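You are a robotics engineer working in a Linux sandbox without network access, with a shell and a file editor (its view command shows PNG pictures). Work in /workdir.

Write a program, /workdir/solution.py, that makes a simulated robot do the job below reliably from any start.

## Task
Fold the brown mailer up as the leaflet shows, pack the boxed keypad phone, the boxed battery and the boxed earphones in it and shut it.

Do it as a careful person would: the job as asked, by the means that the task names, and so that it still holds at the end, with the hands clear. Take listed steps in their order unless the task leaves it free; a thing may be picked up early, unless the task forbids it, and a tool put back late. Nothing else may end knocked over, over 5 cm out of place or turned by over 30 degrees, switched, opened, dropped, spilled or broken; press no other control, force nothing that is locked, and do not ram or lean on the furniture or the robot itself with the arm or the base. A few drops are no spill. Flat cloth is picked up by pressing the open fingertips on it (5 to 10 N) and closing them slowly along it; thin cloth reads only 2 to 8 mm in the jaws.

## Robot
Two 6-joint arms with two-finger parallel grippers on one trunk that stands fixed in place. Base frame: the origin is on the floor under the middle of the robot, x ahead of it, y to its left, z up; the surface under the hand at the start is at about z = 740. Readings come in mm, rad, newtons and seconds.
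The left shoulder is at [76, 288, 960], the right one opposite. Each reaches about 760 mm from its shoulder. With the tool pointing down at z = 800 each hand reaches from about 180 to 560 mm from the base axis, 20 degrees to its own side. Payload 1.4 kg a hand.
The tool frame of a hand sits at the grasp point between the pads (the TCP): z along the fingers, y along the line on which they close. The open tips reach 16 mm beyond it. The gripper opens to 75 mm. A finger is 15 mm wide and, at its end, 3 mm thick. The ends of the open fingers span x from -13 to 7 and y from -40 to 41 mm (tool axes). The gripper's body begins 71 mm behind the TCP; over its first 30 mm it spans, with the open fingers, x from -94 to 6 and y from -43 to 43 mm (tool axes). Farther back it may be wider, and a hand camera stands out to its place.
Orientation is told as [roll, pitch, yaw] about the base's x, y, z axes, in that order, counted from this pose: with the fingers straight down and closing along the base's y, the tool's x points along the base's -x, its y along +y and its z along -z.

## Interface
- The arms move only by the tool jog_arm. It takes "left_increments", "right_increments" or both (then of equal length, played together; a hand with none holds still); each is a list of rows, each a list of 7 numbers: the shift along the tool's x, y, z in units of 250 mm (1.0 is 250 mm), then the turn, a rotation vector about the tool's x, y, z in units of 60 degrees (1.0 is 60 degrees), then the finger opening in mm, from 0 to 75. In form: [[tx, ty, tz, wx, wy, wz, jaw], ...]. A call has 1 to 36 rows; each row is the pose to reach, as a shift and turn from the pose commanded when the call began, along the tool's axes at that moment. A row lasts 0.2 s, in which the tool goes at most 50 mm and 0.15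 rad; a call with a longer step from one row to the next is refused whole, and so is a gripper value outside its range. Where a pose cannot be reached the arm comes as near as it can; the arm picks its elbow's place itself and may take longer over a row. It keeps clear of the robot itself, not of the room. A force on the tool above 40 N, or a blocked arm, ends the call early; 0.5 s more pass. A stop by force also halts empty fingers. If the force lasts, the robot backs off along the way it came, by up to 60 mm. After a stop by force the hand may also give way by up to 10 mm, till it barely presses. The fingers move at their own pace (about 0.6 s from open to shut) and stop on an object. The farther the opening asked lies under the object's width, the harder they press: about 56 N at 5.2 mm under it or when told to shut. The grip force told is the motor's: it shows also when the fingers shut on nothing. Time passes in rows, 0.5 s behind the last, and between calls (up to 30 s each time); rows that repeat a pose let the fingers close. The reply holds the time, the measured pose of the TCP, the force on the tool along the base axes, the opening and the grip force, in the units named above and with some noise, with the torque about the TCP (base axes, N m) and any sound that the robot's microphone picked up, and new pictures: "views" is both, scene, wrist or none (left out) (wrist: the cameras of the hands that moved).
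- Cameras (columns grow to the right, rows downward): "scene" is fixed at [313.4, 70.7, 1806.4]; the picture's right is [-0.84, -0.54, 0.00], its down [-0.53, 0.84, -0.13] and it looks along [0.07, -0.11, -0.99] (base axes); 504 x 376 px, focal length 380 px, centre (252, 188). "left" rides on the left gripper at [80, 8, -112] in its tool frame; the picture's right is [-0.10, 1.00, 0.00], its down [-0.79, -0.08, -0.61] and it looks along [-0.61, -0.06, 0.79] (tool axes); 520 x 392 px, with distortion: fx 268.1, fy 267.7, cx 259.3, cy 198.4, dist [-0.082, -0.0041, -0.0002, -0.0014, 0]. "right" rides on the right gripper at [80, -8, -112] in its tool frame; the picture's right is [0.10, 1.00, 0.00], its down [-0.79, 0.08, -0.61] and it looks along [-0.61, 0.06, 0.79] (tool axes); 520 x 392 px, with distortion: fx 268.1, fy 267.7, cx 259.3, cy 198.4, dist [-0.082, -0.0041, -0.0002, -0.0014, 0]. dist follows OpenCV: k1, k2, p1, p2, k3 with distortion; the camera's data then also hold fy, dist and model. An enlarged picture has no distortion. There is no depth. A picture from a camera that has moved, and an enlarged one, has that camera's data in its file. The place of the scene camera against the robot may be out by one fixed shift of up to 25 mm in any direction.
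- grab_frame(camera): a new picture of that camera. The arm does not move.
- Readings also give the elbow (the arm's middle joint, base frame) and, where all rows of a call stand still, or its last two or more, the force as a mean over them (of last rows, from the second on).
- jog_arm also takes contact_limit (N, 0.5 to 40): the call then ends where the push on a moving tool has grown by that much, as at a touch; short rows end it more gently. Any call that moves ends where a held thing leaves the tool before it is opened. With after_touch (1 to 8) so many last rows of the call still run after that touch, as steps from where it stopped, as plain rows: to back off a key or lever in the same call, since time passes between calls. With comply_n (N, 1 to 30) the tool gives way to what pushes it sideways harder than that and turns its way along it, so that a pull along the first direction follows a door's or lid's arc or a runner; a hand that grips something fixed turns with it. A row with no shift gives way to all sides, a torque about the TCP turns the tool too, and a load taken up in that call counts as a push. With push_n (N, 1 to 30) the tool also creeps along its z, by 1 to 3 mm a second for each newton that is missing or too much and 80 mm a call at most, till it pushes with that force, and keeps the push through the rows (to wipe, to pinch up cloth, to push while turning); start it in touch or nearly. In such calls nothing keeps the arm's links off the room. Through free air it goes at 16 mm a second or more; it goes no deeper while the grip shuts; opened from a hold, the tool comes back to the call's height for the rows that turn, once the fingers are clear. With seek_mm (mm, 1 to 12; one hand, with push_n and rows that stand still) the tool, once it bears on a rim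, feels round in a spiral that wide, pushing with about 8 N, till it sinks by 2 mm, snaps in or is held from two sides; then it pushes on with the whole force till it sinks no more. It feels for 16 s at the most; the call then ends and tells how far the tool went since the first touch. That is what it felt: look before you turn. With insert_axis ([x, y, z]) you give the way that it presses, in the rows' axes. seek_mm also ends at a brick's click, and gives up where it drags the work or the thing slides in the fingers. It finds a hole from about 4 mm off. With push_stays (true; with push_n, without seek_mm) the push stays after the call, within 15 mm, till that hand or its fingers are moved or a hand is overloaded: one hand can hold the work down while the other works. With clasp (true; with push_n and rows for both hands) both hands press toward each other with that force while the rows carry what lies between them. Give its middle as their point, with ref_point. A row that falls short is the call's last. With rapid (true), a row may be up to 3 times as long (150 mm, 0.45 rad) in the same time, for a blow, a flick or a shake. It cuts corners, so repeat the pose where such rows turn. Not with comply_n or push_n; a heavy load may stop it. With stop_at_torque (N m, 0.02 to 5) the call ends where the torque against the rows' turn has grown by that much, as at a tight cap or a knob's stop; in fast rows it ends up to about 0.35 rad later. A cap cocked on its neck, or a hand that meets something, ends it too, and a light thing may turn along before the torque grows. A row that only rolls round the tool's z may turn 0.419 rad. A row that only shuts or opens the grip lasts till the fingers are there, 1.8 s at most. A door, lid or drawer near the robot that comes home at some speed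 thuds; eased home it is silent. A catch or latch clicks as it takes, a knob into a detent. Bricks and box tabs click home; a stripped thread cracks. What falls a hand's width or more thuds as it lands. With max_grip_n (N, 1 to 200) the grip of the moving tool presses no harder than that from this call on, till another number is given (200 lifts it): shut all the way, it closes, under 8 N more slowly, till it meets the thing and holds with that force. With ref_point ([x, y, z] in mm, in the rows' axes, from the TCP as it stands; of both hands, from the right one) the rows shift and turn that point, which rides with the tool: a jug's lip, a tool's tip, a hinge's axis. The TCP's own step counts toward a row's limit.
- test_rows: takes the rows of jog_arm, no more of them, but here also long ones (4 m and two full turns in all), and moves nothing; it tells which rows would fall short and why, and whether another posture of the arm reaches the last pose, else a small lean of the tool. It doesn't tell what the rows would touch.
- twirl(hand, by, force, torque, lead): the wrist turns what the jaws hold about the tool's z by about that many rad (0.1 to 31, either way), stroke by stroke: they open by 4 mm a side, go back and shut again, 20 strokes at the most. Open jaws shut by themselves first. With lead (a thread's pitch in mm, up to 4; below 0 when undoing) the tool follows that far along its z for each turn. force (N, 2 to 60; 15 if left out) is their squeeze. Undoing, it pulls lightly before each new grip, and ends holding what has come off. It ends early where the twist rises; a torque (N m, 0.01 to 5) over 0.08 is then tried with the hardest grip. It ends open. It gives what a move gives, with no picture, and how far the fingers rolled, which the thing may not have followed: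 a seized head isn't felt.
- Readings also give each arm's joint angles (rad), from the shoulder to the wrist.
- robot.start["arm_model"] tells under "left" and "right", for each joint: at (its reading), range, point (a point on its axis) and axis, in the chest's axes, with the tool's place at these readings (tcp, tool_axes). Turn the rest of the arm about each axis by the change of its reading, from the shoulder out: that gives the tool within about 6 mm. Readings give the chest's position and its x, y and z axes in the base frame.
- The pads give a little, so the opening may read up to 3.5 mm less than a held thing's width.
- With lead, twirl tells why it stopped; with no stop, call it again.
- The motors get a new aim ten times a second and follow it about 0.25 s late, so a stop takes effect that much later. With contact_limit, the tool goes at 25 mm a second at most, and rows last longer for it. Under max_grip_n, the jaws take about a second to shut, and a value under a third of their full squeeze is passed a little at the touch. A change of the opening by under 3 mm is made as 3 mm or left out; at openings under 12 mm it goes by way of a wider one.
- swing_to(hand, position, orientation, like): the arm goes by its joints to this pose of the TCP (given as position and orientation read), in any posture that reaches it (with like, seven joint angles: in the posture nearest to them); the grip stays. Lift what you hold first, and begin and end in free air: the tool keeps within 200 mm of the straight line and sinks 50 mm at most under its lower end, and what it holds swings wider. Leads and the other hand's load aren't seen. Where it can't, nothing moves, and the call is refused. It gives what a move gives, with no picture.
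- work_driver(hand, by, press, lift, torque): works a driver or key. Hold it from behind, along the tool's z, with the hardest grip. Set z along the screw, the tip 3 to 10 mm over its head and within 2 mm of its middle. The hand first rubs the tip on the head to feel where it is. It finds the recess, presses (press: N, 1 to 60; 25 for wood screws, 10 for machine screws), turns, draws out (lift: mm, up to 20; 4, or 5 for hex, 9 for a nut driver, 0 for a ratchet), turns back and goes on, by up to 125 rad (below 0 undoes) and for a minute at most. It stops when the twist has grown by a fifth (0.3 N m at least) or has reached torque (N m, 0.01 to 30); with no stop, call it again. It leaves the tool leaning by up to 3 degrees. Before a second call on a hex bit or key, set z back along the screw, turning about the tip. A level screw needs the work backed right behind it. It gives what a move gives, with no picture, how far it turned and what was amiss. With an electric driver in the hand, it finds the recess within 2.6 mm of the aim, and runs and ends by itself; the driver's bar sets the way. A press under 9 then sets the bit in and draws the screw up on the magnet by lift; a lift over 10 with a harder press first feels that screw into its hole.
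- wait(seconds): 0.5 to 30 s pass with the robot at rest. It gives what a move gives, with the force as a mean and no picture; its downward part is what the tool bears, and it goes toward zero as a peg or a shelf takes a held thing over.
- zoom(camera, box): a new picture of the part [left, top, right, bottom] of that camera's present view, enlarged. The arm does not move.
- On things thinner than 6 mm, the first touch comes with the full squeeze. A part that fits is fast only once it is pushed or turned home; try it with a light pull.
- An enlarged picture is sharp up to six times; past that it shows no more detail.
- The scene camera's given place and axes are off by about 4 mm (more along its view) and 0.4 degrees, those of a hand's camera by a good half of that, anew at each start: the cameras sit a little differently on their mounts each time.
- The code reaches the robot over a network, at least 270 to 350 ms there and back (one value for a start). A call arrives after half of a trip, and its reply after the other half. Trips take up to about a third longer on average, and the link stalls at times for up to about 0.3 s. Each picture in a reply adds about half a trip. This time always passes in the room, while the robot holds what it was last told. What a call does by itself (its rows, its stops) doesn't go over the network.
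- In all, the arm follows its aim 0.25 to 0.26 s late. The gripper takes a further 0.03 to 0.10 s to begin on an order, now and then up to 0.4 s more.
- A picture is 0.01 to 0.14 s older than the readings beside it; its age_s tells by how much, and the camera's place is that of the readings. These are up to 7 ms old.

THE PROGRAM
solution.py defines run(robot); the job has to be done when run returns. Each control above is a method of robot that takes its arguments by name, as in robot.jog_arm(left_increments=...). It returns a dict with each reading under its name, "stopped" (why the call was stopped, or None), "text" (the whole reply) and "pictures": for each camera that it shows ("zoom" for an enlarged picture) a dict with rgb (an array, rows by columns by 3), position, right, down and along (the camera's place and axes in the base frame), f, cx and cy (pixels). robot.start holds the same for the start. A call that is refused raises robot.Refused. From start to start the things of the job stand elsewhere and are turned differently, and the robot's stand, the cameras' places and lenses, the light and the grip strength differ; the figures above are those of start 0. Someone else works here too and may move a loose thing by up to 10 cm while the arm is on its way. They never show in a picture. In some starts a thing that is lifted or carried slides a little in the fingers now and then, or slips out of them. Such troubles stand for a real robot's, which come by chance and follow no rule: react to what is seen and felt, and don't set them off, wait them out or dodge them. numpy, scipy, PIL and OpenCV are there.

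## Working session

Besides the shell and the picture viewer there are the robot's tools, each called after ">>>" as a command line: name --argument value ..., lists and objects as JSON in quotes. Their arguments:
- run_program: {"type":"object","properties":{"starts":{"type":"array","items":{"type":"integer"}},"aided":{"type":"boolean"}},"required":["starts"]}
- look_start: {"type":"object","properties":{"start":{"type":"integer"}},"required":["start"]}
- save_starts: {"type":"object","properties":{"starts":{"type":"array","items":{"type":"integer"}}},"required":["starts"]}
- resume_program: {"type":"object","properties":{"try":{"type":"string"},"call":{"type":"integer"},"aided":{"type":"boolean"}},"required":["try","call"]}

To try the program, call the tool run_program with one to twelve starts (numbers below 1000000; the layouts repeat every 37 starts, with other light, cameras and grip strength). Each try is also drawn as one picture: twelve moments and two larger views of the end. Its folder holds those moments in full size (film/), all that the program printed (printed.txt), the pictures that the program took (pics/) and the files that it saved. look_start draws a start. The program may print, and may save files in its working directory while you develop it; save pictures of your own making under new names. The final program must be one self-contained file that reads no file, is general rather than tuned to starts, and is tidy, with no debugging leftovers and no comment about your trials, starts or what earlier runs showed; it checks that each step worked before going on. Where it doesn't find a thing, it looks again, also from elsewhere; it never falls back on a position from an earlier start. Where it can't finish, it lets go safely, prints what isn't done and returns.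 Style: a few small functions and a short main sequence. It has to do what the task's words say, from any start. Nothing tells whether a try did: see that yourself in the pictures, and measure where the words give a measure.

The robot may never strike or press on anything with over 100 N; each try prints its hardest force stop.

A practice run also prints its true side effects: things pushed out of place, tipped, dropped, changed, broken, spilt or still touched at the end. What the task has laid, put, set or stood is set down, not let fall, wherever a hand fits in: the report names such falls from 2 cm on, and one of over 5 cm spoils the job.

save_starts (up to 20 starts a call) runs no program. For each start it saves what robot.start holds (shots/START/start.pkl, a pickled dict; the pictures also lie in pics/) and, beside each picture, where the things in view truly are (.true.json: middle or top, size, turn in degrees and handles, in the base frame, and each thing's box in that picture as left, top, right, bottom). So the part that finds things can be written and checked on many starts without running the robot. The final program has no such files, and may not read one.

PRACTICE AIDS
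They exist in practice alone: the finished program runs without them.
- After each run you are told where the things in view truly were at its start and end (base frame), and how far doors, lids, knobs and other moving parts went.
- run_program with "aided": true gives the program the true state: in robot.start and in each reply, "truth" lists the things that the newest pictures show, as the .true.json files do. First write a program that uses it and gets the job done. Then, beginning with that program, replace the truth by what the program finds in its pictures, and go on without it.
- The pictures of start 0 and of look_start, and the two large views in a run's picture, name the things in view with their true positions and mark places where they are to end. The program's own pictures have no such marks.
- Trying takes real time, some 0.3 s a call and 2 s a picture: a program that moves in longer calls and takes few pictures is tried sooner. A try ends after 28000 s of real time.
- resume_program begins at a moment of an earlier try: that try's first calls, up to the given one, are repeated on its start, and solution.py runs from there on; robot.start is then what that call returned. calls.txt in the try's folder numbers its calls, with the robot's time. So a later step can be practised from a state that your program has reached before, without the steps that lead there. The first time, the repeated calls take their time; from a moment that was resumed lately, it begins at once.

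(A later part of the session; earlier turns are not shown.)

View /workdir/dev/a.png

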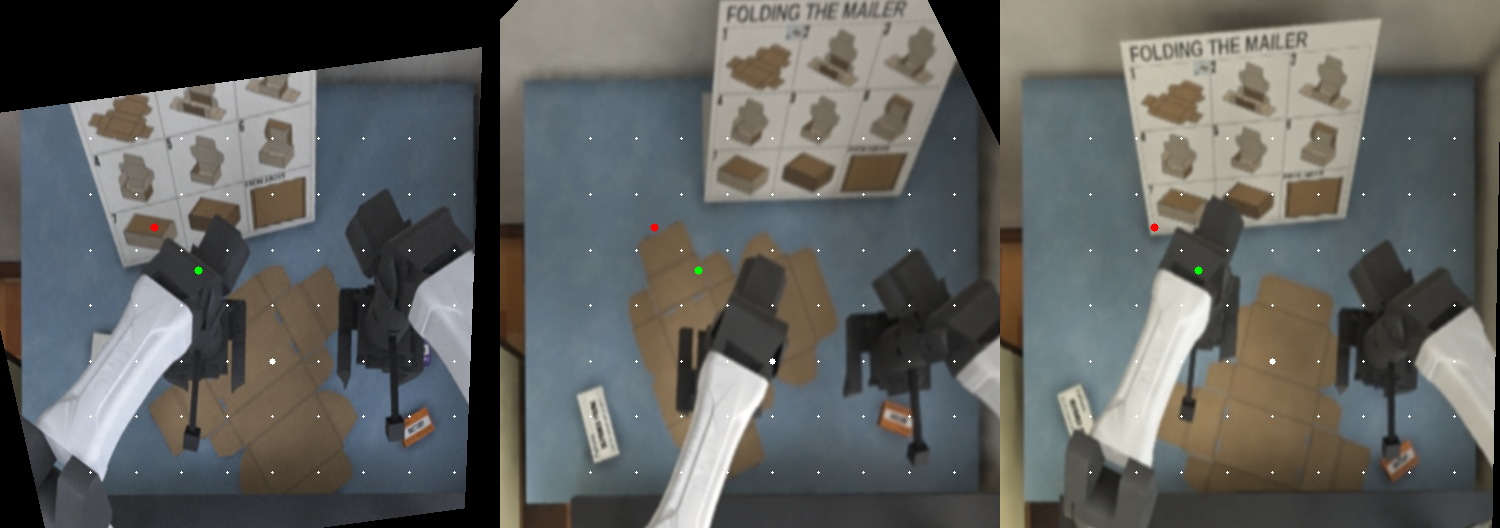

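```bash
cd /workdir; wc -l src/*.py; cat src/e_job.py
```

```text
   85 src/a_kin.py
  160 src/b_arm.py
   68 src/c_box.py
  342 src/d_see.py
  186 src/e_job.py
  251 src/f_fold.py
  143 src/g_sides.py
  199 src/h_goods.py
   87 src/i_lid.py
   67 src/j_main.py
 1588 total


# ---------------------------------------------------------------- the work place

class Job:
    """The robot's arms and sight, and the mailer."""

    def __init__(self, robot):
        self.robot, self.arms = robot, Arms(robot)
        self.scene = View(robot.start["pictures"]["scene"])
        self.box = Mailer(*find_blank(self.scene))
        self.sight = Sight(self.arms, self.box)
        self.goods = goods()
        self.find_table()

    def find_table(self):
        """Find the table, and on it the places for the flat blank, for raising the front wall, and for the rest of the work."""
        self.sight.adopt(self.sight.gather(), self.scene)
        self.table = Table(self.scene)
        self.flat, self.far, self.near = self.table.site(400, 2), self.table.site(462), self.table.site(422)

    def move(self, ways, step=40, steady=False, **options):
        for side in ways:
            self.arms[side].extra = self.arms[side].extra * steady
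        if not self.arms.move(ways, step, **options):
            raise Failed("an arm met something unforeseen")

    def follow(self, ways, firm, step=9, most=12, slack=4):
        """Move in short steps; the `firm` hands make up for their lag, with up to `most` N, and stop where they cannot.
        True if they have arrived."""
        arms = self.arms
        last = {side: replace(arms[side].aim, force=arms[side].aim.force - arms[side].extra) for side in ways}
        for n in range(max(map(len, ways.values()))):
            goal = {side: way[min(n, len(way) - 1)] for side, way in ways.items()}
            parts = max(gap((last[side].place(aim.tip), last[side].R), (aim.point, aim.R), step, 0.25) for side, aim in goal.items())
            for share in np.arange(1, parts + 1) / parts:
                aims = {side: last[side].toward(aim, share) for side, aim in goal.items()}
                for _ in range(4):
                    self.move({side: [replace(aim, force=aim.force + arms[side].extra)] for side, aim in aims.items()}, step / 2, steady=True)
                    lag = {side: aims[side].point - arms[side].tip() for side in firm}
                    for side in firm:
                        force = arms[side].aim.force + 0.8 * arms[side].force_for(lag[side])
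                        arms[side].extra = force * min(1, most / np.linalg.norm(force)) - aims[side].force
                    if max(map(np.linalg.norm, lag.values())) < slack:
                        break
                behind = max(map(np.linalg.norm, lag.values()))
                if behind > 32:
                    raise Failed("a finger is caught")
                if behind > 4 * slack:
                    return False
            last = goal
        return behind < 1.5 * slack

    def views(self, ways):
        """Move the hands and take their cameras' pictures once they are at rest."""
        self.move({side: way + way[-1:] * 2 for side, way in ways.items()}, views="wrist")
        return [View(self.arms.reply["pictures"][NAME[side]], self.arms[side]) for side in ways]

    def measure(self, ways, folds):
        """Find the mailer, and the angles of these creases within their ranges, from the ends of the ways."""
        if self.sight.search(self.views(ways), folds) < 40:
            raise Failed("the mailer is not where it was")

    def overview(self, middle, radius):
        """An enlarged view by the scene camera of the room around a point."""
        self.sight.adopt(self.sight.gather(), self.scene)
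        rows, columns = self.scene.project(middle + radius * np.r_[np.eye(3)[:2], -np.eye(3)[:2]])
        height, width = self.scene.brown.shape
        half = np.hypot(rows[0] - rows[2], columns[0] - columns[2]) / 2 * np.array([width / height, 1])
        centre = np.array([columns.mean(), rows.mean()])
        box = np.clip([centre - half, centre + half], 0, [width, height]).ravel()
        view = View(self.robot.zoom(camera="scene", box=[int(edge) for edge in box])["pictures"]["zoom"])
        self.sight.adopt(self.sight.gather(), view)
        return view


def parked(side, height=160):
    return Aim(np.array([270, 330.0 * side, TABLE + height]), yaw(0) * [-1, 1, -1], 0)


LOOKOUTS = [((-60, 170, 120), (0, -15), 0), ((70, 140, 80), (10, -55), 10), ((30, 110, 80), (0, -68), 0),
            ((-50, 130, 150), (20, -10), 20), ((20, 130, 90), (40, -10), -90), ((40, 120, 90), (30, 0), 0)]


def calibrate(job):
    """Learn the arms' errors by viewing the flat blank in many postures.
    The first view can mislead the filter, so each is tried as the first."""
    def learn(first):
        box.place[0], box.place[1], box.heading = found
        job.sight = Sight(job.arms, box)
        job.sight.fit(overall)
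        return np.array([[job.sight.fit(view) for view in pair] for pair in views[first:] + views[:first]])
    box, around = job.box, job.flat
    job.move({side: [parked(side, 200)] for side in NAME})
    overall = job.overview(box.place, 340)
    found = find_blank(overall)
    views = [job.views({side: [around.aim(side, *lookout)] for side in NAME}) for lookout in LOOKOUTS]
    views.append(job.views({side: [parked(side, 200)] for side in NAME}))
    seen = learn(max(range(len(views)), key=lambda first: learn(first).sum())); note('seen %s' % seen.T.tolist())
    if np.median(seen, 0).min() > 70 and job.sight.fit(job.overview(box.place, 340), 4) > 0.6 * job.sight.fit(overall, 4):
        return True
    job.sight = Sight(job.arms, box)
    job.sight.adopt(job.sight.gather())
    raise Failed("the mailer is not where it was")


PIVOT = np.array([50.0, 0, 0])                               # middle of the least circle around the blank
SPOTS = np.array([(x, y, 0) for x in range(-105, 290, 20) for y in range(-210, 211, 20)
                  if (PATTERN[y + 286:y + 315, x + 286:x + 315] >= 0).mean() > 0.93])


def between(start, goal, share):
    """The blank on its way from one place to another."""
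    heading = start.heading + share * ((goal.heading - start.heading + 180) % 360 - 180)
    a, b = (box.place + yaw(box.heading) @ PIVOT for box in (start, goal))
    return Mailer(*(a + share * (b - a) - yaw(heading) @ PIVOT)[:2], heading)


def pins(job, stages, farthest):
    """Two spots far apart on the blank that the left and the right hand can follow through the stages."""
    paths = np.array([box.place + SPOTS @ yaw(box.heading).T for box in stages])
    ease = {}
    for side in NAME:
        reach = np.linalg.norm(paths[..., :2] - [60, 300 * side], axis=2)
        ease[side] = np.min([reach - 240, farthest - reach, paths[..., 0] - 255, job.table.inside(paths) - 15], axis=(0, 1))
    apart = np.linalg.norm(SPOTS[:, None] - SPOTS, axis=2)
    aside = (paths[:, :, None, 1] - paths[:, None, :, 1]).min(0) - 180
    ease = np.minimum(np.minimum(ease[LEFT][:, None], ease[RIGHT]), aside)
    score = np.where(ease > 0, np.minimum(apart, 330) + np.minimum(ease, 30), 0)
    left, right = np.unravel_index(score.argmax(), score.shape)
    return {LEFT: SPOTS[left], RIGHT: SPOTS[right]} if score.max() > 190 else None


def drag(job, stages, spots, press=7.0):
    """Two fingertips press on spots of the flat card and take it through the stages."""
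    box, ways = job.box, {}
    for side, spot in spots.items():
        path = np.array([stage.place + yaw(stage.heading) @ spot for stage in stages]) + 4 * UP
        pulls = [(press * 0.42 + 0.2) * unit(step) for step in np.gradient(path, axis=0) + 1e-6]
        tool = Mailer(0, 0, 0).aim(side, (0, 0, 0), (10, -15), -60).R
        down = [(path[0] + 50 * UP, 0 * UP), (path[0] + 10 * UP, 0 * UP), (path[0], -UP), (path[0], -press * UP)]
        along = [(point, pull - press * UP) for point, pull in zip(path, pulls)]
        up = [(path[-1], -press * UP), (path[-1], -press * UP), (path[-1] + 5 * UP, 0 * UP), (path[-1] + 50 * UP, 0 * UP)]
        ways[side] = [Aim(point, tool, 0, TIP, force) for point, force in down + along + up]
    job.move({side: way[:2] for side, way in ways.items()})
    job.move({side: way[2:] for side, way in ways.items()}, 14)
    box.place, box.heading = stages[-1].place, stages[-1].heading


def stroke(job, goal):
    """Drag the blank as far toward the goal as the hands can follow it in one go, if possible without stretching."""
    for farthest, share in product((500, 560, 610), (1, 0.7, 0.5, 0.35, 0.25, 0.15)):
        stages = [between(job.box, goal, part) for part in np.linspace(0, share, 9)]
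        spots = pins(job, stages, farthest) if abs(stages[-1].heading - job.box.heading) < 70 else None
        if spots:
            return drag(job, stages, spots)
    raise Failed("the mailer lies out of reach")


def find_again(job):
    """Find the mailer anew, with the hands out of the way."""
    box = job.box
    job.move({side: [parked(side)] for side in NAME})
    view = job.overview(box.place, 380)
    if max(box.angle.values()) < 8:
        box.place[0], box.place[1], box.heading = find_blank(view)
        job.sight.unsettle(POSE, [5, 5, 2])
        seen = job.sight.fit(view)
    else:
        seen = job.sight.search([view], {}, (40, 40, 20, 12, 6, 3))
    note('found %d %s %.1f' % (seen, fmt(box.place[:2], 1), box.heading))
    if seen < 60:
        raise Failed("the mailer is not to be found")


def astray(box, goal):
    return np.linalg.norm(goal.place - box.place) > 15 or abs((goal.heading - box.heading + 180) % 360 - 180) > 5


def place_blank(job, goal):
    for _ in range(12):
        if not astray(job.box, goal):
            return
        stroke(job, goal)
        find_again(job)
    raise Failed("the mailer does not slide to the work place")
```

```bash
cd /workdir; cat src/f_fold.py src/g_sides.py
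```

```text
# ---------------------------------------------------------------- folding the end walls and their ears

BACK, FRONT, LID, TUCK = ("back", 0), ("front", 0), ("lid", 0), ("tuck", 0)
END = {BACK: 1, FRONT: -1}
EDGE, HEEL = (4, 0, 16), (-4.5, 0, 16)                       # the shut tips at their straight and their slanted edge


def ear(wall, side):
    return wall[0] + " ear", side


def read(table, angle):
    """The values that a table, with angles in its first column, gives for an angle."""
    angles, *columns = np.transpose(table)
    return [np.interp(angle, angles, column) for column in columns]


def slant(lean, twist):
    """Lean and twist of a hand that comes in from its side, leaning along the line on which it closes."""
    s, c = sincos(twist)
    return (lean * s, -lean * c), twist


def hold(job, side, spot, lean, twist, force, height=30):
    """Aims that set the shut fingers down on the card and press."""
    return [job.box.aim(side, (*spot, z), lean, twist, 0, np.multiply(force, share))
            for z, share in ((height, 0), (14, 0), (5, 0.1), (5, 1))]


def shifted(job, side, aim, *shifts):
    """The aim, without its force, moved by each of these shifts in the mailer's frame."""
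    return [replace(aim, point=aim.point + yaw(job.box.heading) @ [x, y * side, z], force=np.zeros(3)) for x, y, z in shifts]


def rise(job, side, height=30):
    """Aims that ease a hand's pressure and lift it straight up."""
    return shifted(job, side, job.arms[side].aim, (0, 0, 3), (0, 0, height))


def aside(job, side):
    """Where a hand waits, clear of the box and with a view of it."""
    return job.box.aim(side, (-20, 200, 140), (10, -45))


def before(job, side):
    """Where a hand sees the whole front wall."""
    return job.box.aim(side, (-50, 200, 140), (0, -45))


def above(job, side):
    """Where a hand sees the raised lid against the table."""
    return job.box.aim(side, (-50, 150, 260), (20, -15))


def gate(job, side, twist=-90):
    """Where a hand turns on its way in over the floor, or out."""
    return job.box.aim(side, (-10, 170, 110), (5, -28), twist)


def hold_front(job, side, height=38):
    """Pinch the front wall, stand it upright, draw the box to the near work place and press it down."""
    def grip(angle, z, jaw, force=0):
        x = -59 - 50 * sincos(angle)[1]
        return box.aim(side, (x, 48, z), (0, -28), -90, jaw, (0, -0.15 * force, -force))
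    box = job.box
    rest, box.angle[FRONT] = box.angle[FRONT], 90
    job.move({side: [gate(job, side), grip(rest, 95, 44)]})
    job.move({side: [grip(rest, height, 44)] * 2 + [grip(90, height, 20)] + [grip(90, height, 0)] * 4}, 20)
    if job.arms[side].width < 0.8:
        raise Failed("the fingers have missed the front wall")
    if astray(box, job.near):
        box.place, box.heading = job.near.place.copy(), job.near.heading
        job.move({side: [grip(90, height, 0, 0.5)] * 2}, 8)
    job.move({side: [grip(90, height, 0, 13)]})
    job.measure({-side: [aside(job, -side)]}, {BACK: (box.angle[BACK] - 12, 95)})


def let_go(job, side, jaw=36):
    """Ease a hand's pressure, open it, and lift it out."""
    eased, up = shifted(job, side, job.arms[side].aim, (0, 0, 1), (0, 10, 60))
    job.move({side: [eased] * 2 + [replace(eased, jaw=jaw)] * 4 + [replace(up, jaw=jaw), gate(job, side)]}, 25)


def survey(job, folds, lookout=aside):
    job.measure({side: [lookout(job, side)] for side in NAME}, folds)


def scrape(job, side, flap, x, edge, peak, push=8):
    """Lift a flat flap by the friction of one pad on its cut edge."""
    def pad(angle, out=0, push=0, lift=0, z=0.5):
        box = job.box.folded({(flap, side): angle})
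        return box.aim(side, (x, edge + out, z), (0, -8), 0, 56, (0, -push, lift), (1, 28, 16), flap)
    job.move({side: [pad(0, 8, z=50), pad(0, 8, z=8)]}, 25)
    job.move({side: [pad(0, 8, 0, -1), pad(0, 8, 0, -3), pad(0, 8, 0, -3), pad(0, 3, 1, -2), pad(0, 0, 2, -2)]
              + [pad(0, 0, push, lift) for lift in np.arange(-2, 1.1, 0.5)]}, 4)
    job.move({side: [pad(angle, 0, push, 1) for angle in np.linspace(5, peak, 5)]}, 3)
    job.move({side: [pad(peak, 0, 1, 1), pad(peak - 5, 12), pad(peak / 2, 25)]}, 10)


def loosen_ear(job, wall):
    """Bend a wall's left ear off the table, so that a finger fits under it."""
    end, flap = END[wall], ear(wall, LEFT)
    for _ in range(4):
        if job.box.angle[flap] > 8:
            return
        job.move({RIGHT: hold(job, RIGHT, (15 * end + 15, 48), (14, -22), -90, (0, -3, -17))}, 25)
        scrape(job, LEFT, flap[0], 83 * end, 149.5, 48)
        job.measure({LEFT: [job.box.aim(LEFT, (70 * end - 10, 190, 70), (5, -35), 10, 75)]}, {flap: (0, 45)})
        job.move({RIGHT: rise(job, RIGHT)})
    raise Failed("an ear does not come off the table")


PRIES = {                                   # wall's angle, finger's y and z on the wall, its lean, twist and roll
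    BACK: [(0, 100, 3, 66, 35, 0), (3, 98, 2, 66, 35, 0), (10, 94, 0, 66, 35, 0), (20, 91, -2, 68, 30, 8),
           (40, 90, -3, 72, 20, 20), (64, 90, -3, 74, 12, 33)],
    FRONT: [(0, 100, 3, 66, 30, 0), (3, 98, 2, 66, 30, 0), (10, 93, 0, 66, 28, 0), (20, 92, -2, 66, 28, 0),
            (40, 91, -3, 66, 28, 0), (60, 90, -3, 63, 32, 0), (85, 90, -3, 58, 38, 0)]}


def pry(job, wall):
    """Wedge the lower one of the open fingers under the ear and raise the wall on it."""
    end, table = END[wall], PRIES[wall]
    peak, rest = table[-1][0], table[-1][0] / 2
    outer, inner = (112, 84) if wall == BACK else (107, 97)

    def finger(angle, push=0, lift=0, x=outer, out=0, up=0):
        y, z, lean, twist, roll = read(table, angle)
        return job.box.folded({wall: angle}).aim(LEFT, (x * end, y + out, z + up), *slant(lean, twist), 75,
                                                 (0, -push, lift), (3, 37.5, 16), wall[0], -roll)
    holder = (hold(job, RIGHT, (10, 15), (15, -25), -90, (2, -3, -18)) if wall == BACK else
              hold(job, RIGHT, (5, 28), (14, -27), -95, (-1.5, -4, -17)))
    job.move({LEFT: [job.box.aim(LEFT, (inner * end, 175, 30), *slant(50, 20), 75, tip=(3, 37.5, 16)),
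                     finger(0, x=inner, out=70, up=17), finger(0, x=inner, out=60, up=3)], RIGHT: holder}, 25)
    job.move({LEFT: [finger(0, 0, -0.5, inner + 3, 45), finger(0, 1, 0, 104, 20, 1), finger(0, 2, -0.5, out=3), finger(0, 4)]}, 6)
    job.move({LEFT: [finger(3, 4, 5)]}, 3); note('3', LEFT)
    job.follow({LEFT: [finger(row[0], 3 if row[0] < 30 or wall == BACK else 1, 5) for row in table[2:]]}, [LEFT], most=9); note('pried', LEFT)
    job.move({LEFT: [finger(0.77 * peak, lift=1.5), finger(rest, up=-3), finger(rest, x=inner + 10, out=80)]}, 12)
    lookout = job.box.aim(LEFT, (40, 185, 135), (15, -35), 5) if wall == BACK else before(job, LEFT)
    job.measure({LEFT: [job.box.aim(LEFT, (65 * end, 200, 65), (10, -48), 10, 75), lookout]}, {wall: (0, 70), ear(wall, LEFT): (0, 90)})
    job.move({RIGHT: rise(job, RIGHT)})


BACK_PUSH = [                               # wall's angle, finger's place on the blank, its lean and twist, its push
    (30, 184, 108, -24, 20, -74, 15, 2), (55, 184, 108, -14, 11, -75, 8, 2), (75, 184, 108, -8, 0, -72, 0, 2),
    (95, 184, 108, -4, -7, -66, -6, 2), (122, 184, 108, -3, -8, -54, -8, 2), (132, 150, 69, -3, -8, -38, -35, 3),
    (142, 114, 30, -3, -8, -24, -70, 5), (155, 114, 30, -3, -8, -24, -70, 10), (170, 114, 30, -3, -8, -24, -70, 17)]


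def push_back(job):
    """Bend the back wall forward by the lid's wing and let it spring back. Once it stands half way,
    the other hand holds a side flap instead of the floor, and the finger slides down onto the wall and irons it."""
    rest = job.box.angle[BACK]
    peak, after = (170, 85) if rest > 52 else (122, 62)

    def finger(angle, share=0, out=0, off=0):
        x, y, z, *lean, twist, push = read(BACK_PUSH, angle)
        return job.box.folded({BACK: angle}).aim(LEFT, (x, y + out, z - off), lean, twist, 0,
                                                 np.array([-0.25, 0, 1]) * push * share, EDGE, "back")

    def holder(angle):
        lean, force = read([(55, 18, 16), (75, 28, 14), (95, 38, 11), (120, 47, 9)], angle)
        return (hold(job, RIGHT, (10, 157), (5, -28), 0, (1, -3, -16)) if peak > 130 else
                hold(job, RIGHT, (-30, 22), (lean, -10), -90, (2.3, 0, -force)))
    angles = [row[0] for row in BACK_PUSH if rest + 15 < row[0] <= peak]
    job.move({LEFT: [finger(rest, out=92, off=-15), finger(rest, out=67)], RIGHT: holder(0)}, 25)
    job.move({LEFT: [finger(rest, off=2), finger(rest + 10, 0.25)]}, 12)
    for angle in angles:
        job.follow({LEFT: [finger(angle, 1)], RIGHT: holder(angle)[-1:]}, [LEFT], step=18, most=3 + read(BACK_PUSH, angle)[-1], slack=7); note('%d'%angle, LEFT, RIGHT)
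    angles = [angle for angle in angles[-2::-1] if angle > after] + [after]
    job.move({LEFT: [finger(angle, 0.4 * (angle > after)) for angle in angles] + [finger(after, off=5), finger(after, out=72, off=5)],
              RIGHT: [holder(angle)[-1] for angle in angles]}, 20)
    job.measure({LEFT: [job.box.aim(LEFT, (40, 210, 150), (10, -45), 10), job.box.aim(LEFT, (-30, 190, 170), (20, -35), 25)]},
                {BACK: (15, 110), **{ear(BACK, side): (-50, 40) for side in NAME}})
    job.move({RIGHT: rise(job, RIGHT)})


def push_front(job):
    """Ride up the front wall with the fingers' slanted edge and press it nearly flat onto the floor."""
    def finger(angle, off=0, share=1, y=65):
        lean, twist, down = read([(45, 36, 55, 0.5), (80, 32, 18, 0.5), (100, 15, 0, 6), (125, 10, 0, 6), (150, 18, 0, 1), (175, 22, 0, 1)], angle)
        s, c = sincos(max(135 - lean - angle, 0))
        return job.box.folded({FRONT: angle}).aim(LEFT, (-122 + 20 * c, y, -20 * s - off), (lean, -22), twist, 0,
                                                  np.array([down, 0, 4.5]) * share, HEEL, "front")

    def holder(angle):
        pull, force = read([(40, 1, 16), (90, 1.5, 16), (120, 1, 16), (150, 0.5, 9), (170, 0, 9)], angle)
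        return hold(job, RIGHT, (30, 25), (15, -22), -95, (-pull, -3, -force))
    rest, peak = job.box.angle[FRONT], 178
    job.move({LEFT: [finger(rest + 10, 25, 0, 170), finger(rest, 10, 0, 130)], RIGHT: holder(rest)}, 25)
    job.move({LEFT: [finger(rest, 8, 0), finger(rest + 10, 0, 0.3)]}, 10)
    angles = np.linspace(rest + 25, peak, 8)
    job.follow({LEFT: [finger(angle) for angle in angles], RIGHT: [holder(angle)[-1] for angle in angles]}, [LEFT], step=12, most=11, slack=6); note('peak', LEFT, RIGHT)
    job.move({LEFT: [finger(angle, 0, (angle - 90) / (peak - 90)) for angle in np.linspace(peak, 90, 5)[1:]]
              + [finger(90, 15, 0), finger(90, 15, 0, 170)]}, 15)
    job.move({RIGHT: rise(job, RIGHT, 12) + [job.box.aim(RIGHT, (0, 60, 70), (16, -18), -92), gate(job, RIGHT)]})
    survey(job, {FRONT: (30, 110), **{ear(FRONT, side): (-50, 40) for side in NAME}}, before)


def raise_wall(job, wall, goal):
    """Stand an end wall up. Card springs back by half, so it has to be bent nearly flat onto the floor."""
    box = job.box
    survey(job, {wall: (0, 105)}, aside if wall == BACK else before)
    if box.angle[wall] < 80 and astray(box, goal):
        return drag(job, [between(box, goal, share) for share in np.linspace(0, 1.2, 5)], {side: (-25, 190 * side, 0) for side in NAME})
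    job.move({RIGHT: [gate(job, RIGHT)]})
    for _ in range(5):
        if box.angle[wall] < 18:
            loosen_ear(job, wall)
            pry(job, wall)
        elif box.angle[wall] < (85 if wall == BACK else 82):
            (push_back if wall == BACK else push_front)(job)
    return box.angle[wall] > 76


def bend(job, side, fold, spot, postures, force, lead=25, way=(0, 1, 0.25)):
    """Push a panel at a spot with the shut fingers, up to the last angle of their postures, and let it spring back.
    The postures are rows of angle, lean and twist; the fingers come and go along `way`. True if it got there."""
    def finger(angle, push=0):
        *lean, twist = read(postures, angle)
        return job.box.folded({fold: angle}).aim(side, (*spot, -4), lean, twist, 0, (0, 0, push), EDGE, fold[0])
    rest, peak = job.box.angle[fold], postures[-1][0]
    first, after = finger(rest - lead), max(0.55 * peak, rest)
    job.move({side: shifted(job, side, first, np.multiply(way, 70) + 50 * UP, np.multiply(way, 40))})
    job.move({side: [first]}, 12); note('at', side)
    way_over = [finger(angle, force) for angle in np.linspace(min(rest + 15, peak), peak, 8)]
    reached = job.follow({side: way_over}, [side], step=16, most=3 * force, slack=5); note('peak %s' % reached, side)
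    job.move({side: [finger(peak + share * (after - peak), force * (1 - share)) for share in (0.3, 0.65, 1)]
              + shifted(job, side, finger(after - 4), np.multiply(way, 15), np.multiply(way, 80) + 20 * UP)}, 15); note('off', side)
    job.box.angle[fold] = after
    return reached


EAR_STROKES = [                             # wall, the ear's angle below which the stroke is needed, postures
    (BACK, 40, [(-62, 0, -55, -45), (-38, 8, -55, -30), (0, 15, -55, -15), (40, 15, -55, 0), (70, 15, -55, 15), (100, 22, -49, 30)]),
    (BACK, 62, [(25, 10, -48, -114), (60, 20, -48, -114), (90, 15, -48, -105), (125, 15, -47, -100), (160, 25, -45, -90)]),
    (FRONT, 62, [(0, 30, -40, -75), (70, 30, -40, -60), (110, 18, -44, -65), (160, 2, -46, -75)])]


def fold_ears(job, side):
    """Swing both ears of a side in between the walls."""
    ears = [ear(wall, side) for wall in END]
    survey(job, {**{flap: (-50, 100) for flap in ears}, **{wall: (60, 100) for wall in END}})
    if min(job.box.angle[flap] for flap in ears) >= 62:
        return True
    hold_front(job, -side)
    for wall, below, postures in EAR_STROKES:
        if job.box.angle[ear(wall, side)] < below:
            bend(job, side, ear(wall, side), (74 * END[wall], 139), postures, 1.5, 25 + 5 * END[wall])
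    let_go(job, -side)


# ---------------------------------------------------------------- the double side walls

def rolled(job, side, outer, curl):
    """The mailer with a side's outer wall at an angle and its two further creases curled by so much in all."""
    rim = min(0.7 * curl, 90)
    return job.box.folded({("outer", side): outer, ("rim", side): rim, ("inner", side): curl - rim})


def lift_side(job, side):
    """Bend a side flap off the table by the friction of one pad on its cut edge."""
    def pad(angle, out=0, push=0, lift=0, z=0.5):
        box = rolled(job, side, angle, min(angle, 20))
        return box.aim(side, (-30, 229 + out, z), (angle / 3, -8 - angle / 3), 0, 56, (0, -push, lift), (1, 28, 16), "inner")
    job.move({side: [pad(0, 8, z=50), pad(0, 8, z=8)]}, 25)
    job.move({side: [pad(0, 8, 0, -1), pad(0, 8, 0, -3), pad(0, 8, 0, -3), pad(0, 3, 1, -2), pad(0, 0, 2, -2)]
              + [pad(0, 0, 7, lift) for lift in np.arange(-2, 1.1, 0.5)]
              + [pad(angle, 0, push, 1.2) for angle, push in ((3, 6), (10, 5), (20, 4), (35, 3), (60, 2.5))]}, 4); note('lifted', side, -side)
    job.move({side: [pad(45, 0, 1, 0.5), pad(30, 3), pad(25, 25)]}, 10)
    job.measure({side: [aside(job, side)]}, {("outer", side): (0, 60), ("rim", side): (0, 15)})


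def square_back(job, side):
    """Nudge the back wall upright, till its ears stand on the floor."""
    def finger(angle, push=0, y=122):
        return job.box.folded({BACK: angle}).aim(side, (175, y, -4), (6, -64), -20, 0, (0, 0, push), EDGE, "back")
    rest = job.box.angle[BACK]
    job.move({side: [finger(rest - 10, y=175)]})
    job.move({side: [finger(rest - 10)]}, 20)
    job.follow({side: [finger(rest + 3, 0.5), finger(99, 1.5)]}, [side], most=3); note('square', side, -side)
    job.move({side: [finger(85), finger(85, y=185)]}, 15); note('off', side)
    job.box.angle[BACK] = 90


ROLL = [                                    # outer wall's angle, curl, finger's lean, jaw, push inward and down, its depth
    (70, 20, -55, 0, 1.2, -0.4, -1.5), (88, 25, -50, 0, 1.7, 0, -1.5), (90, 50, -40, 20, 1.8, 1.5, -1.5),
    (90, 75, -25, 52, 1.2, 2.5, -1.5), (90, 90, -15, 58, 0.5, 2.8, -1.5), (90, 105, -8, 56, 0, 2.7, 0),
    (90, 120, -3, 51, 0, 2.4, 0), (90, 130, 0, 46, 0, 2.2, 0), (90, 140, 0, 40, 0, 1.8, 0),
    (90, 150, 0, 34, 0, 1.5, 0), (90, 160, 0, 27, 0, 1, 0)]


def roll_side(job, side):
    """Stand the outer wall up and curl the inner one down inside it with one finger.
    A wall that is already curled is stood up by the other finger."""
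    def finger(outer, curl, lean, jaw, inward, down, z, y=214):
        aim = rolled(job, side, outer, curl).aim(side, (-22, y, z), (22, lean), 0, jaw, tip=(1, -jaw / 2, 16), on="inner")
        return replace(aim, force=yaw(job.box.heading) @ [0, -inward * side, -down])

    def behind(outer, push=0, off=0):
        lean = np.interp(outer, [50, 92], [-56, -25])
        return rolled(job, side, outer, curl).aim(side, (-22, 146, -off), (22, lean), 0, 75, (0, 0, push), (1, 37.5, 16), "outer")
    rest, curl = job.box.angle["outer", side], job.box.angle["rim", side] + job.box.angle["inner", side]
    if curl < 40:
        job.move({side: [finger(rest, 10, -50, 0, 0, 0, -18, 260)]})
        job.move({side: [finger(rest, 10, -55, 0, 0, 0, -18)]}, 12); note('under', side)
        rows = [(rest + 15, 15, -55, 0, 0.7, -0.8, -6)] + ROLL
    else:
        job.move({side: shifted(job, side, behind(rest, off=12), (0, 60, 60), (0, 25, 15), (0, 0, 0))}, 20); note('again', side)
        job.follow({side: [behind(angle, 1.5) for angle in np.linspace(rest, 92, 4)]}, [side], step=15, most=5); note('stood', side)
        rows = [row for row in ROLL if row[1] >= min(curl - 10, 105)]
    for row in rows:
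        job.follow({side: [finger(*row)]}, [side], step=15, most=5, slack=4 + (row[1] < 100))
        if row[1] in (25, 90, 130, 160) or curl > 40: note('%d %d' % row[:2], side)


def pinch(job, side, jaw, down=0.5, z=22):
    return job.box.aim(side, (-21, 101 - max(jaw, 11) / 2, z), (22, 0), 0, jaw, (0, 0, -down))


def ease_in(job, side):
    """The jaws cannot open slowly, so the soft wrist wedges the double wall between them and eases off as they press down."""
    def wedge(force, down):
        about = yaw(job.box.heading) @ [side, 0, 0]
        aim = job.box.aim(side, (-21, 90.2, 20), (22, 0), 0, 13, (0, 0, -down), (1, -6.5, 16))
        return replace(aim, R=rot(about * np.radians(4 + 0.116 * force)) @ aim.R, torque=45 * force * about)
    for force in (16, 24, 32, 40):
        job.move({side: [wedge(force - 4, 0.15 * force)] + [wedge(force, 0.15 * force)] * 2}); note('wedge%d' % force, side)
        if job.arms[side].squeeze > 24 or job.arms.clicks >= 2:
            break
    job.move({side: [wedge(less, 11) for less in np.arange(force, 11, -3)]}); note('ease12', side)
    job.move({side: [wedge(less, 11) for less in np.arange(11, 3, -1.5)]}); note('ease4', side)
    job.move({side: [wedge(less, 11) for less in np.arange(3, -9, -1.5)]}); note('ease-8', side)


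def slide_in(job, side):
    """Pinch the double wall hard, slacken the grip and slide down."""
    job.move({side: [pinch(job, side, 0)] * 5}); note('hard', side)
    job.move({side: [pinch(job, side, 0, 2)] * 5}, max_grip_n=8); note('shut', side)
    job.move({side: [pinch(job, side, 0, 18)] * 3}); note('slid', side)


def lock_side(job, side):
    """Pinch the double wall, so that the inner foot slides out to the slots, and work its tabs into them."""
    job.move({side: [pinch(job, side, 20)] * 2 + [pinch(job, side, 14)] * 3}); note('14', side)
    for work in (ease_in, slide_in, ease_in) if variant(side) else (slide_in, ease_in, slide_in):
        if job.arms.clicks >= 2:
            break
        job.move({side: [pinch(job, side, 14)] * 2 + [pinch(job, side, 7)] * 4}); note('7', side)
        job.move({side: [pinch(job, side, 13)] * 3}); note('13', side)
        work(job, side)
        eased = pinch(job, side, job.arms[side].aim.jaw, 2, job.box.local(side, job.arms[side].tip())[2] + 2)
        job.move({side: [eased] * 2}); note('eased', side)
        job.move({side: [replace(eased, jaw=14)] * 3}, max_grip_n=200); note('caged', side)
    job.move({side: [pinch(job, side, 20)] * 3 + [pinch(job, side, 20, 0, 90)]}); note('up', side)
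    job.box.angle.update({("outer", side): 90, ("rim", side): 50, ("inner", side): 63, BACK: 87, FRONT: 88})


def press_rim(job, side):
    """Press the double wall down by its rim."""
    def rim(z, down=0):
        return job.box.aim(side, (-12, 81, z), (22, -52), 0, 0, (0, 0, -down))
    job.move({side: [gate(job, side, 0), rim(90)]})
    job.move({side: [rim(73), rim(66, 1), rim(65, 14), rim(65, 14), rim(65, 14)]}, 10); note('on', side)
    job.move({side: [rim(67), rim(95), gate(job, side, 0)]})


def fold_side(job, side):
    """Raise a side's outer wall and roll its inner wall over the ears, till both tabs have clicked into the floor."""
    outer, rim, inner = (("outer", side), ("rim", side), ("inner", side))
    angle = job.box.angle
    survey(job, {outer: (0, 92)})
    if angle[outer] > 76:
        angle.update({outer: 90, rim: 80, inner: 99})
        press_rim(job, side)
        if job.arms.clicks >= 2:
            return True
        hold_front(job, -side)
        job.move({side: [gate(job, side, 0)] + [replace(pinch(job, side, 20, 0, z), jaw=36) for z in (90, 22)]}, 20); note('astride', side)
    else:
        if angle[outer] + angle[inner] > 10:
            survey(job, {outer: (0, 75), rim: (0, 60), inner: (0, 75)})
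        job.arms.clicks = 0
        hold_front(job, -side)
        square_back(job, side)
        for _ in range(4):
            if angle[outer] < 15:
                lift_side(job, side)
        if angle[outer] < 15:
            raise Failed("the side flap does not come off the table")
        roll_side(job, side)
    lock_side(job, side)
    let_go(job, -side)
```

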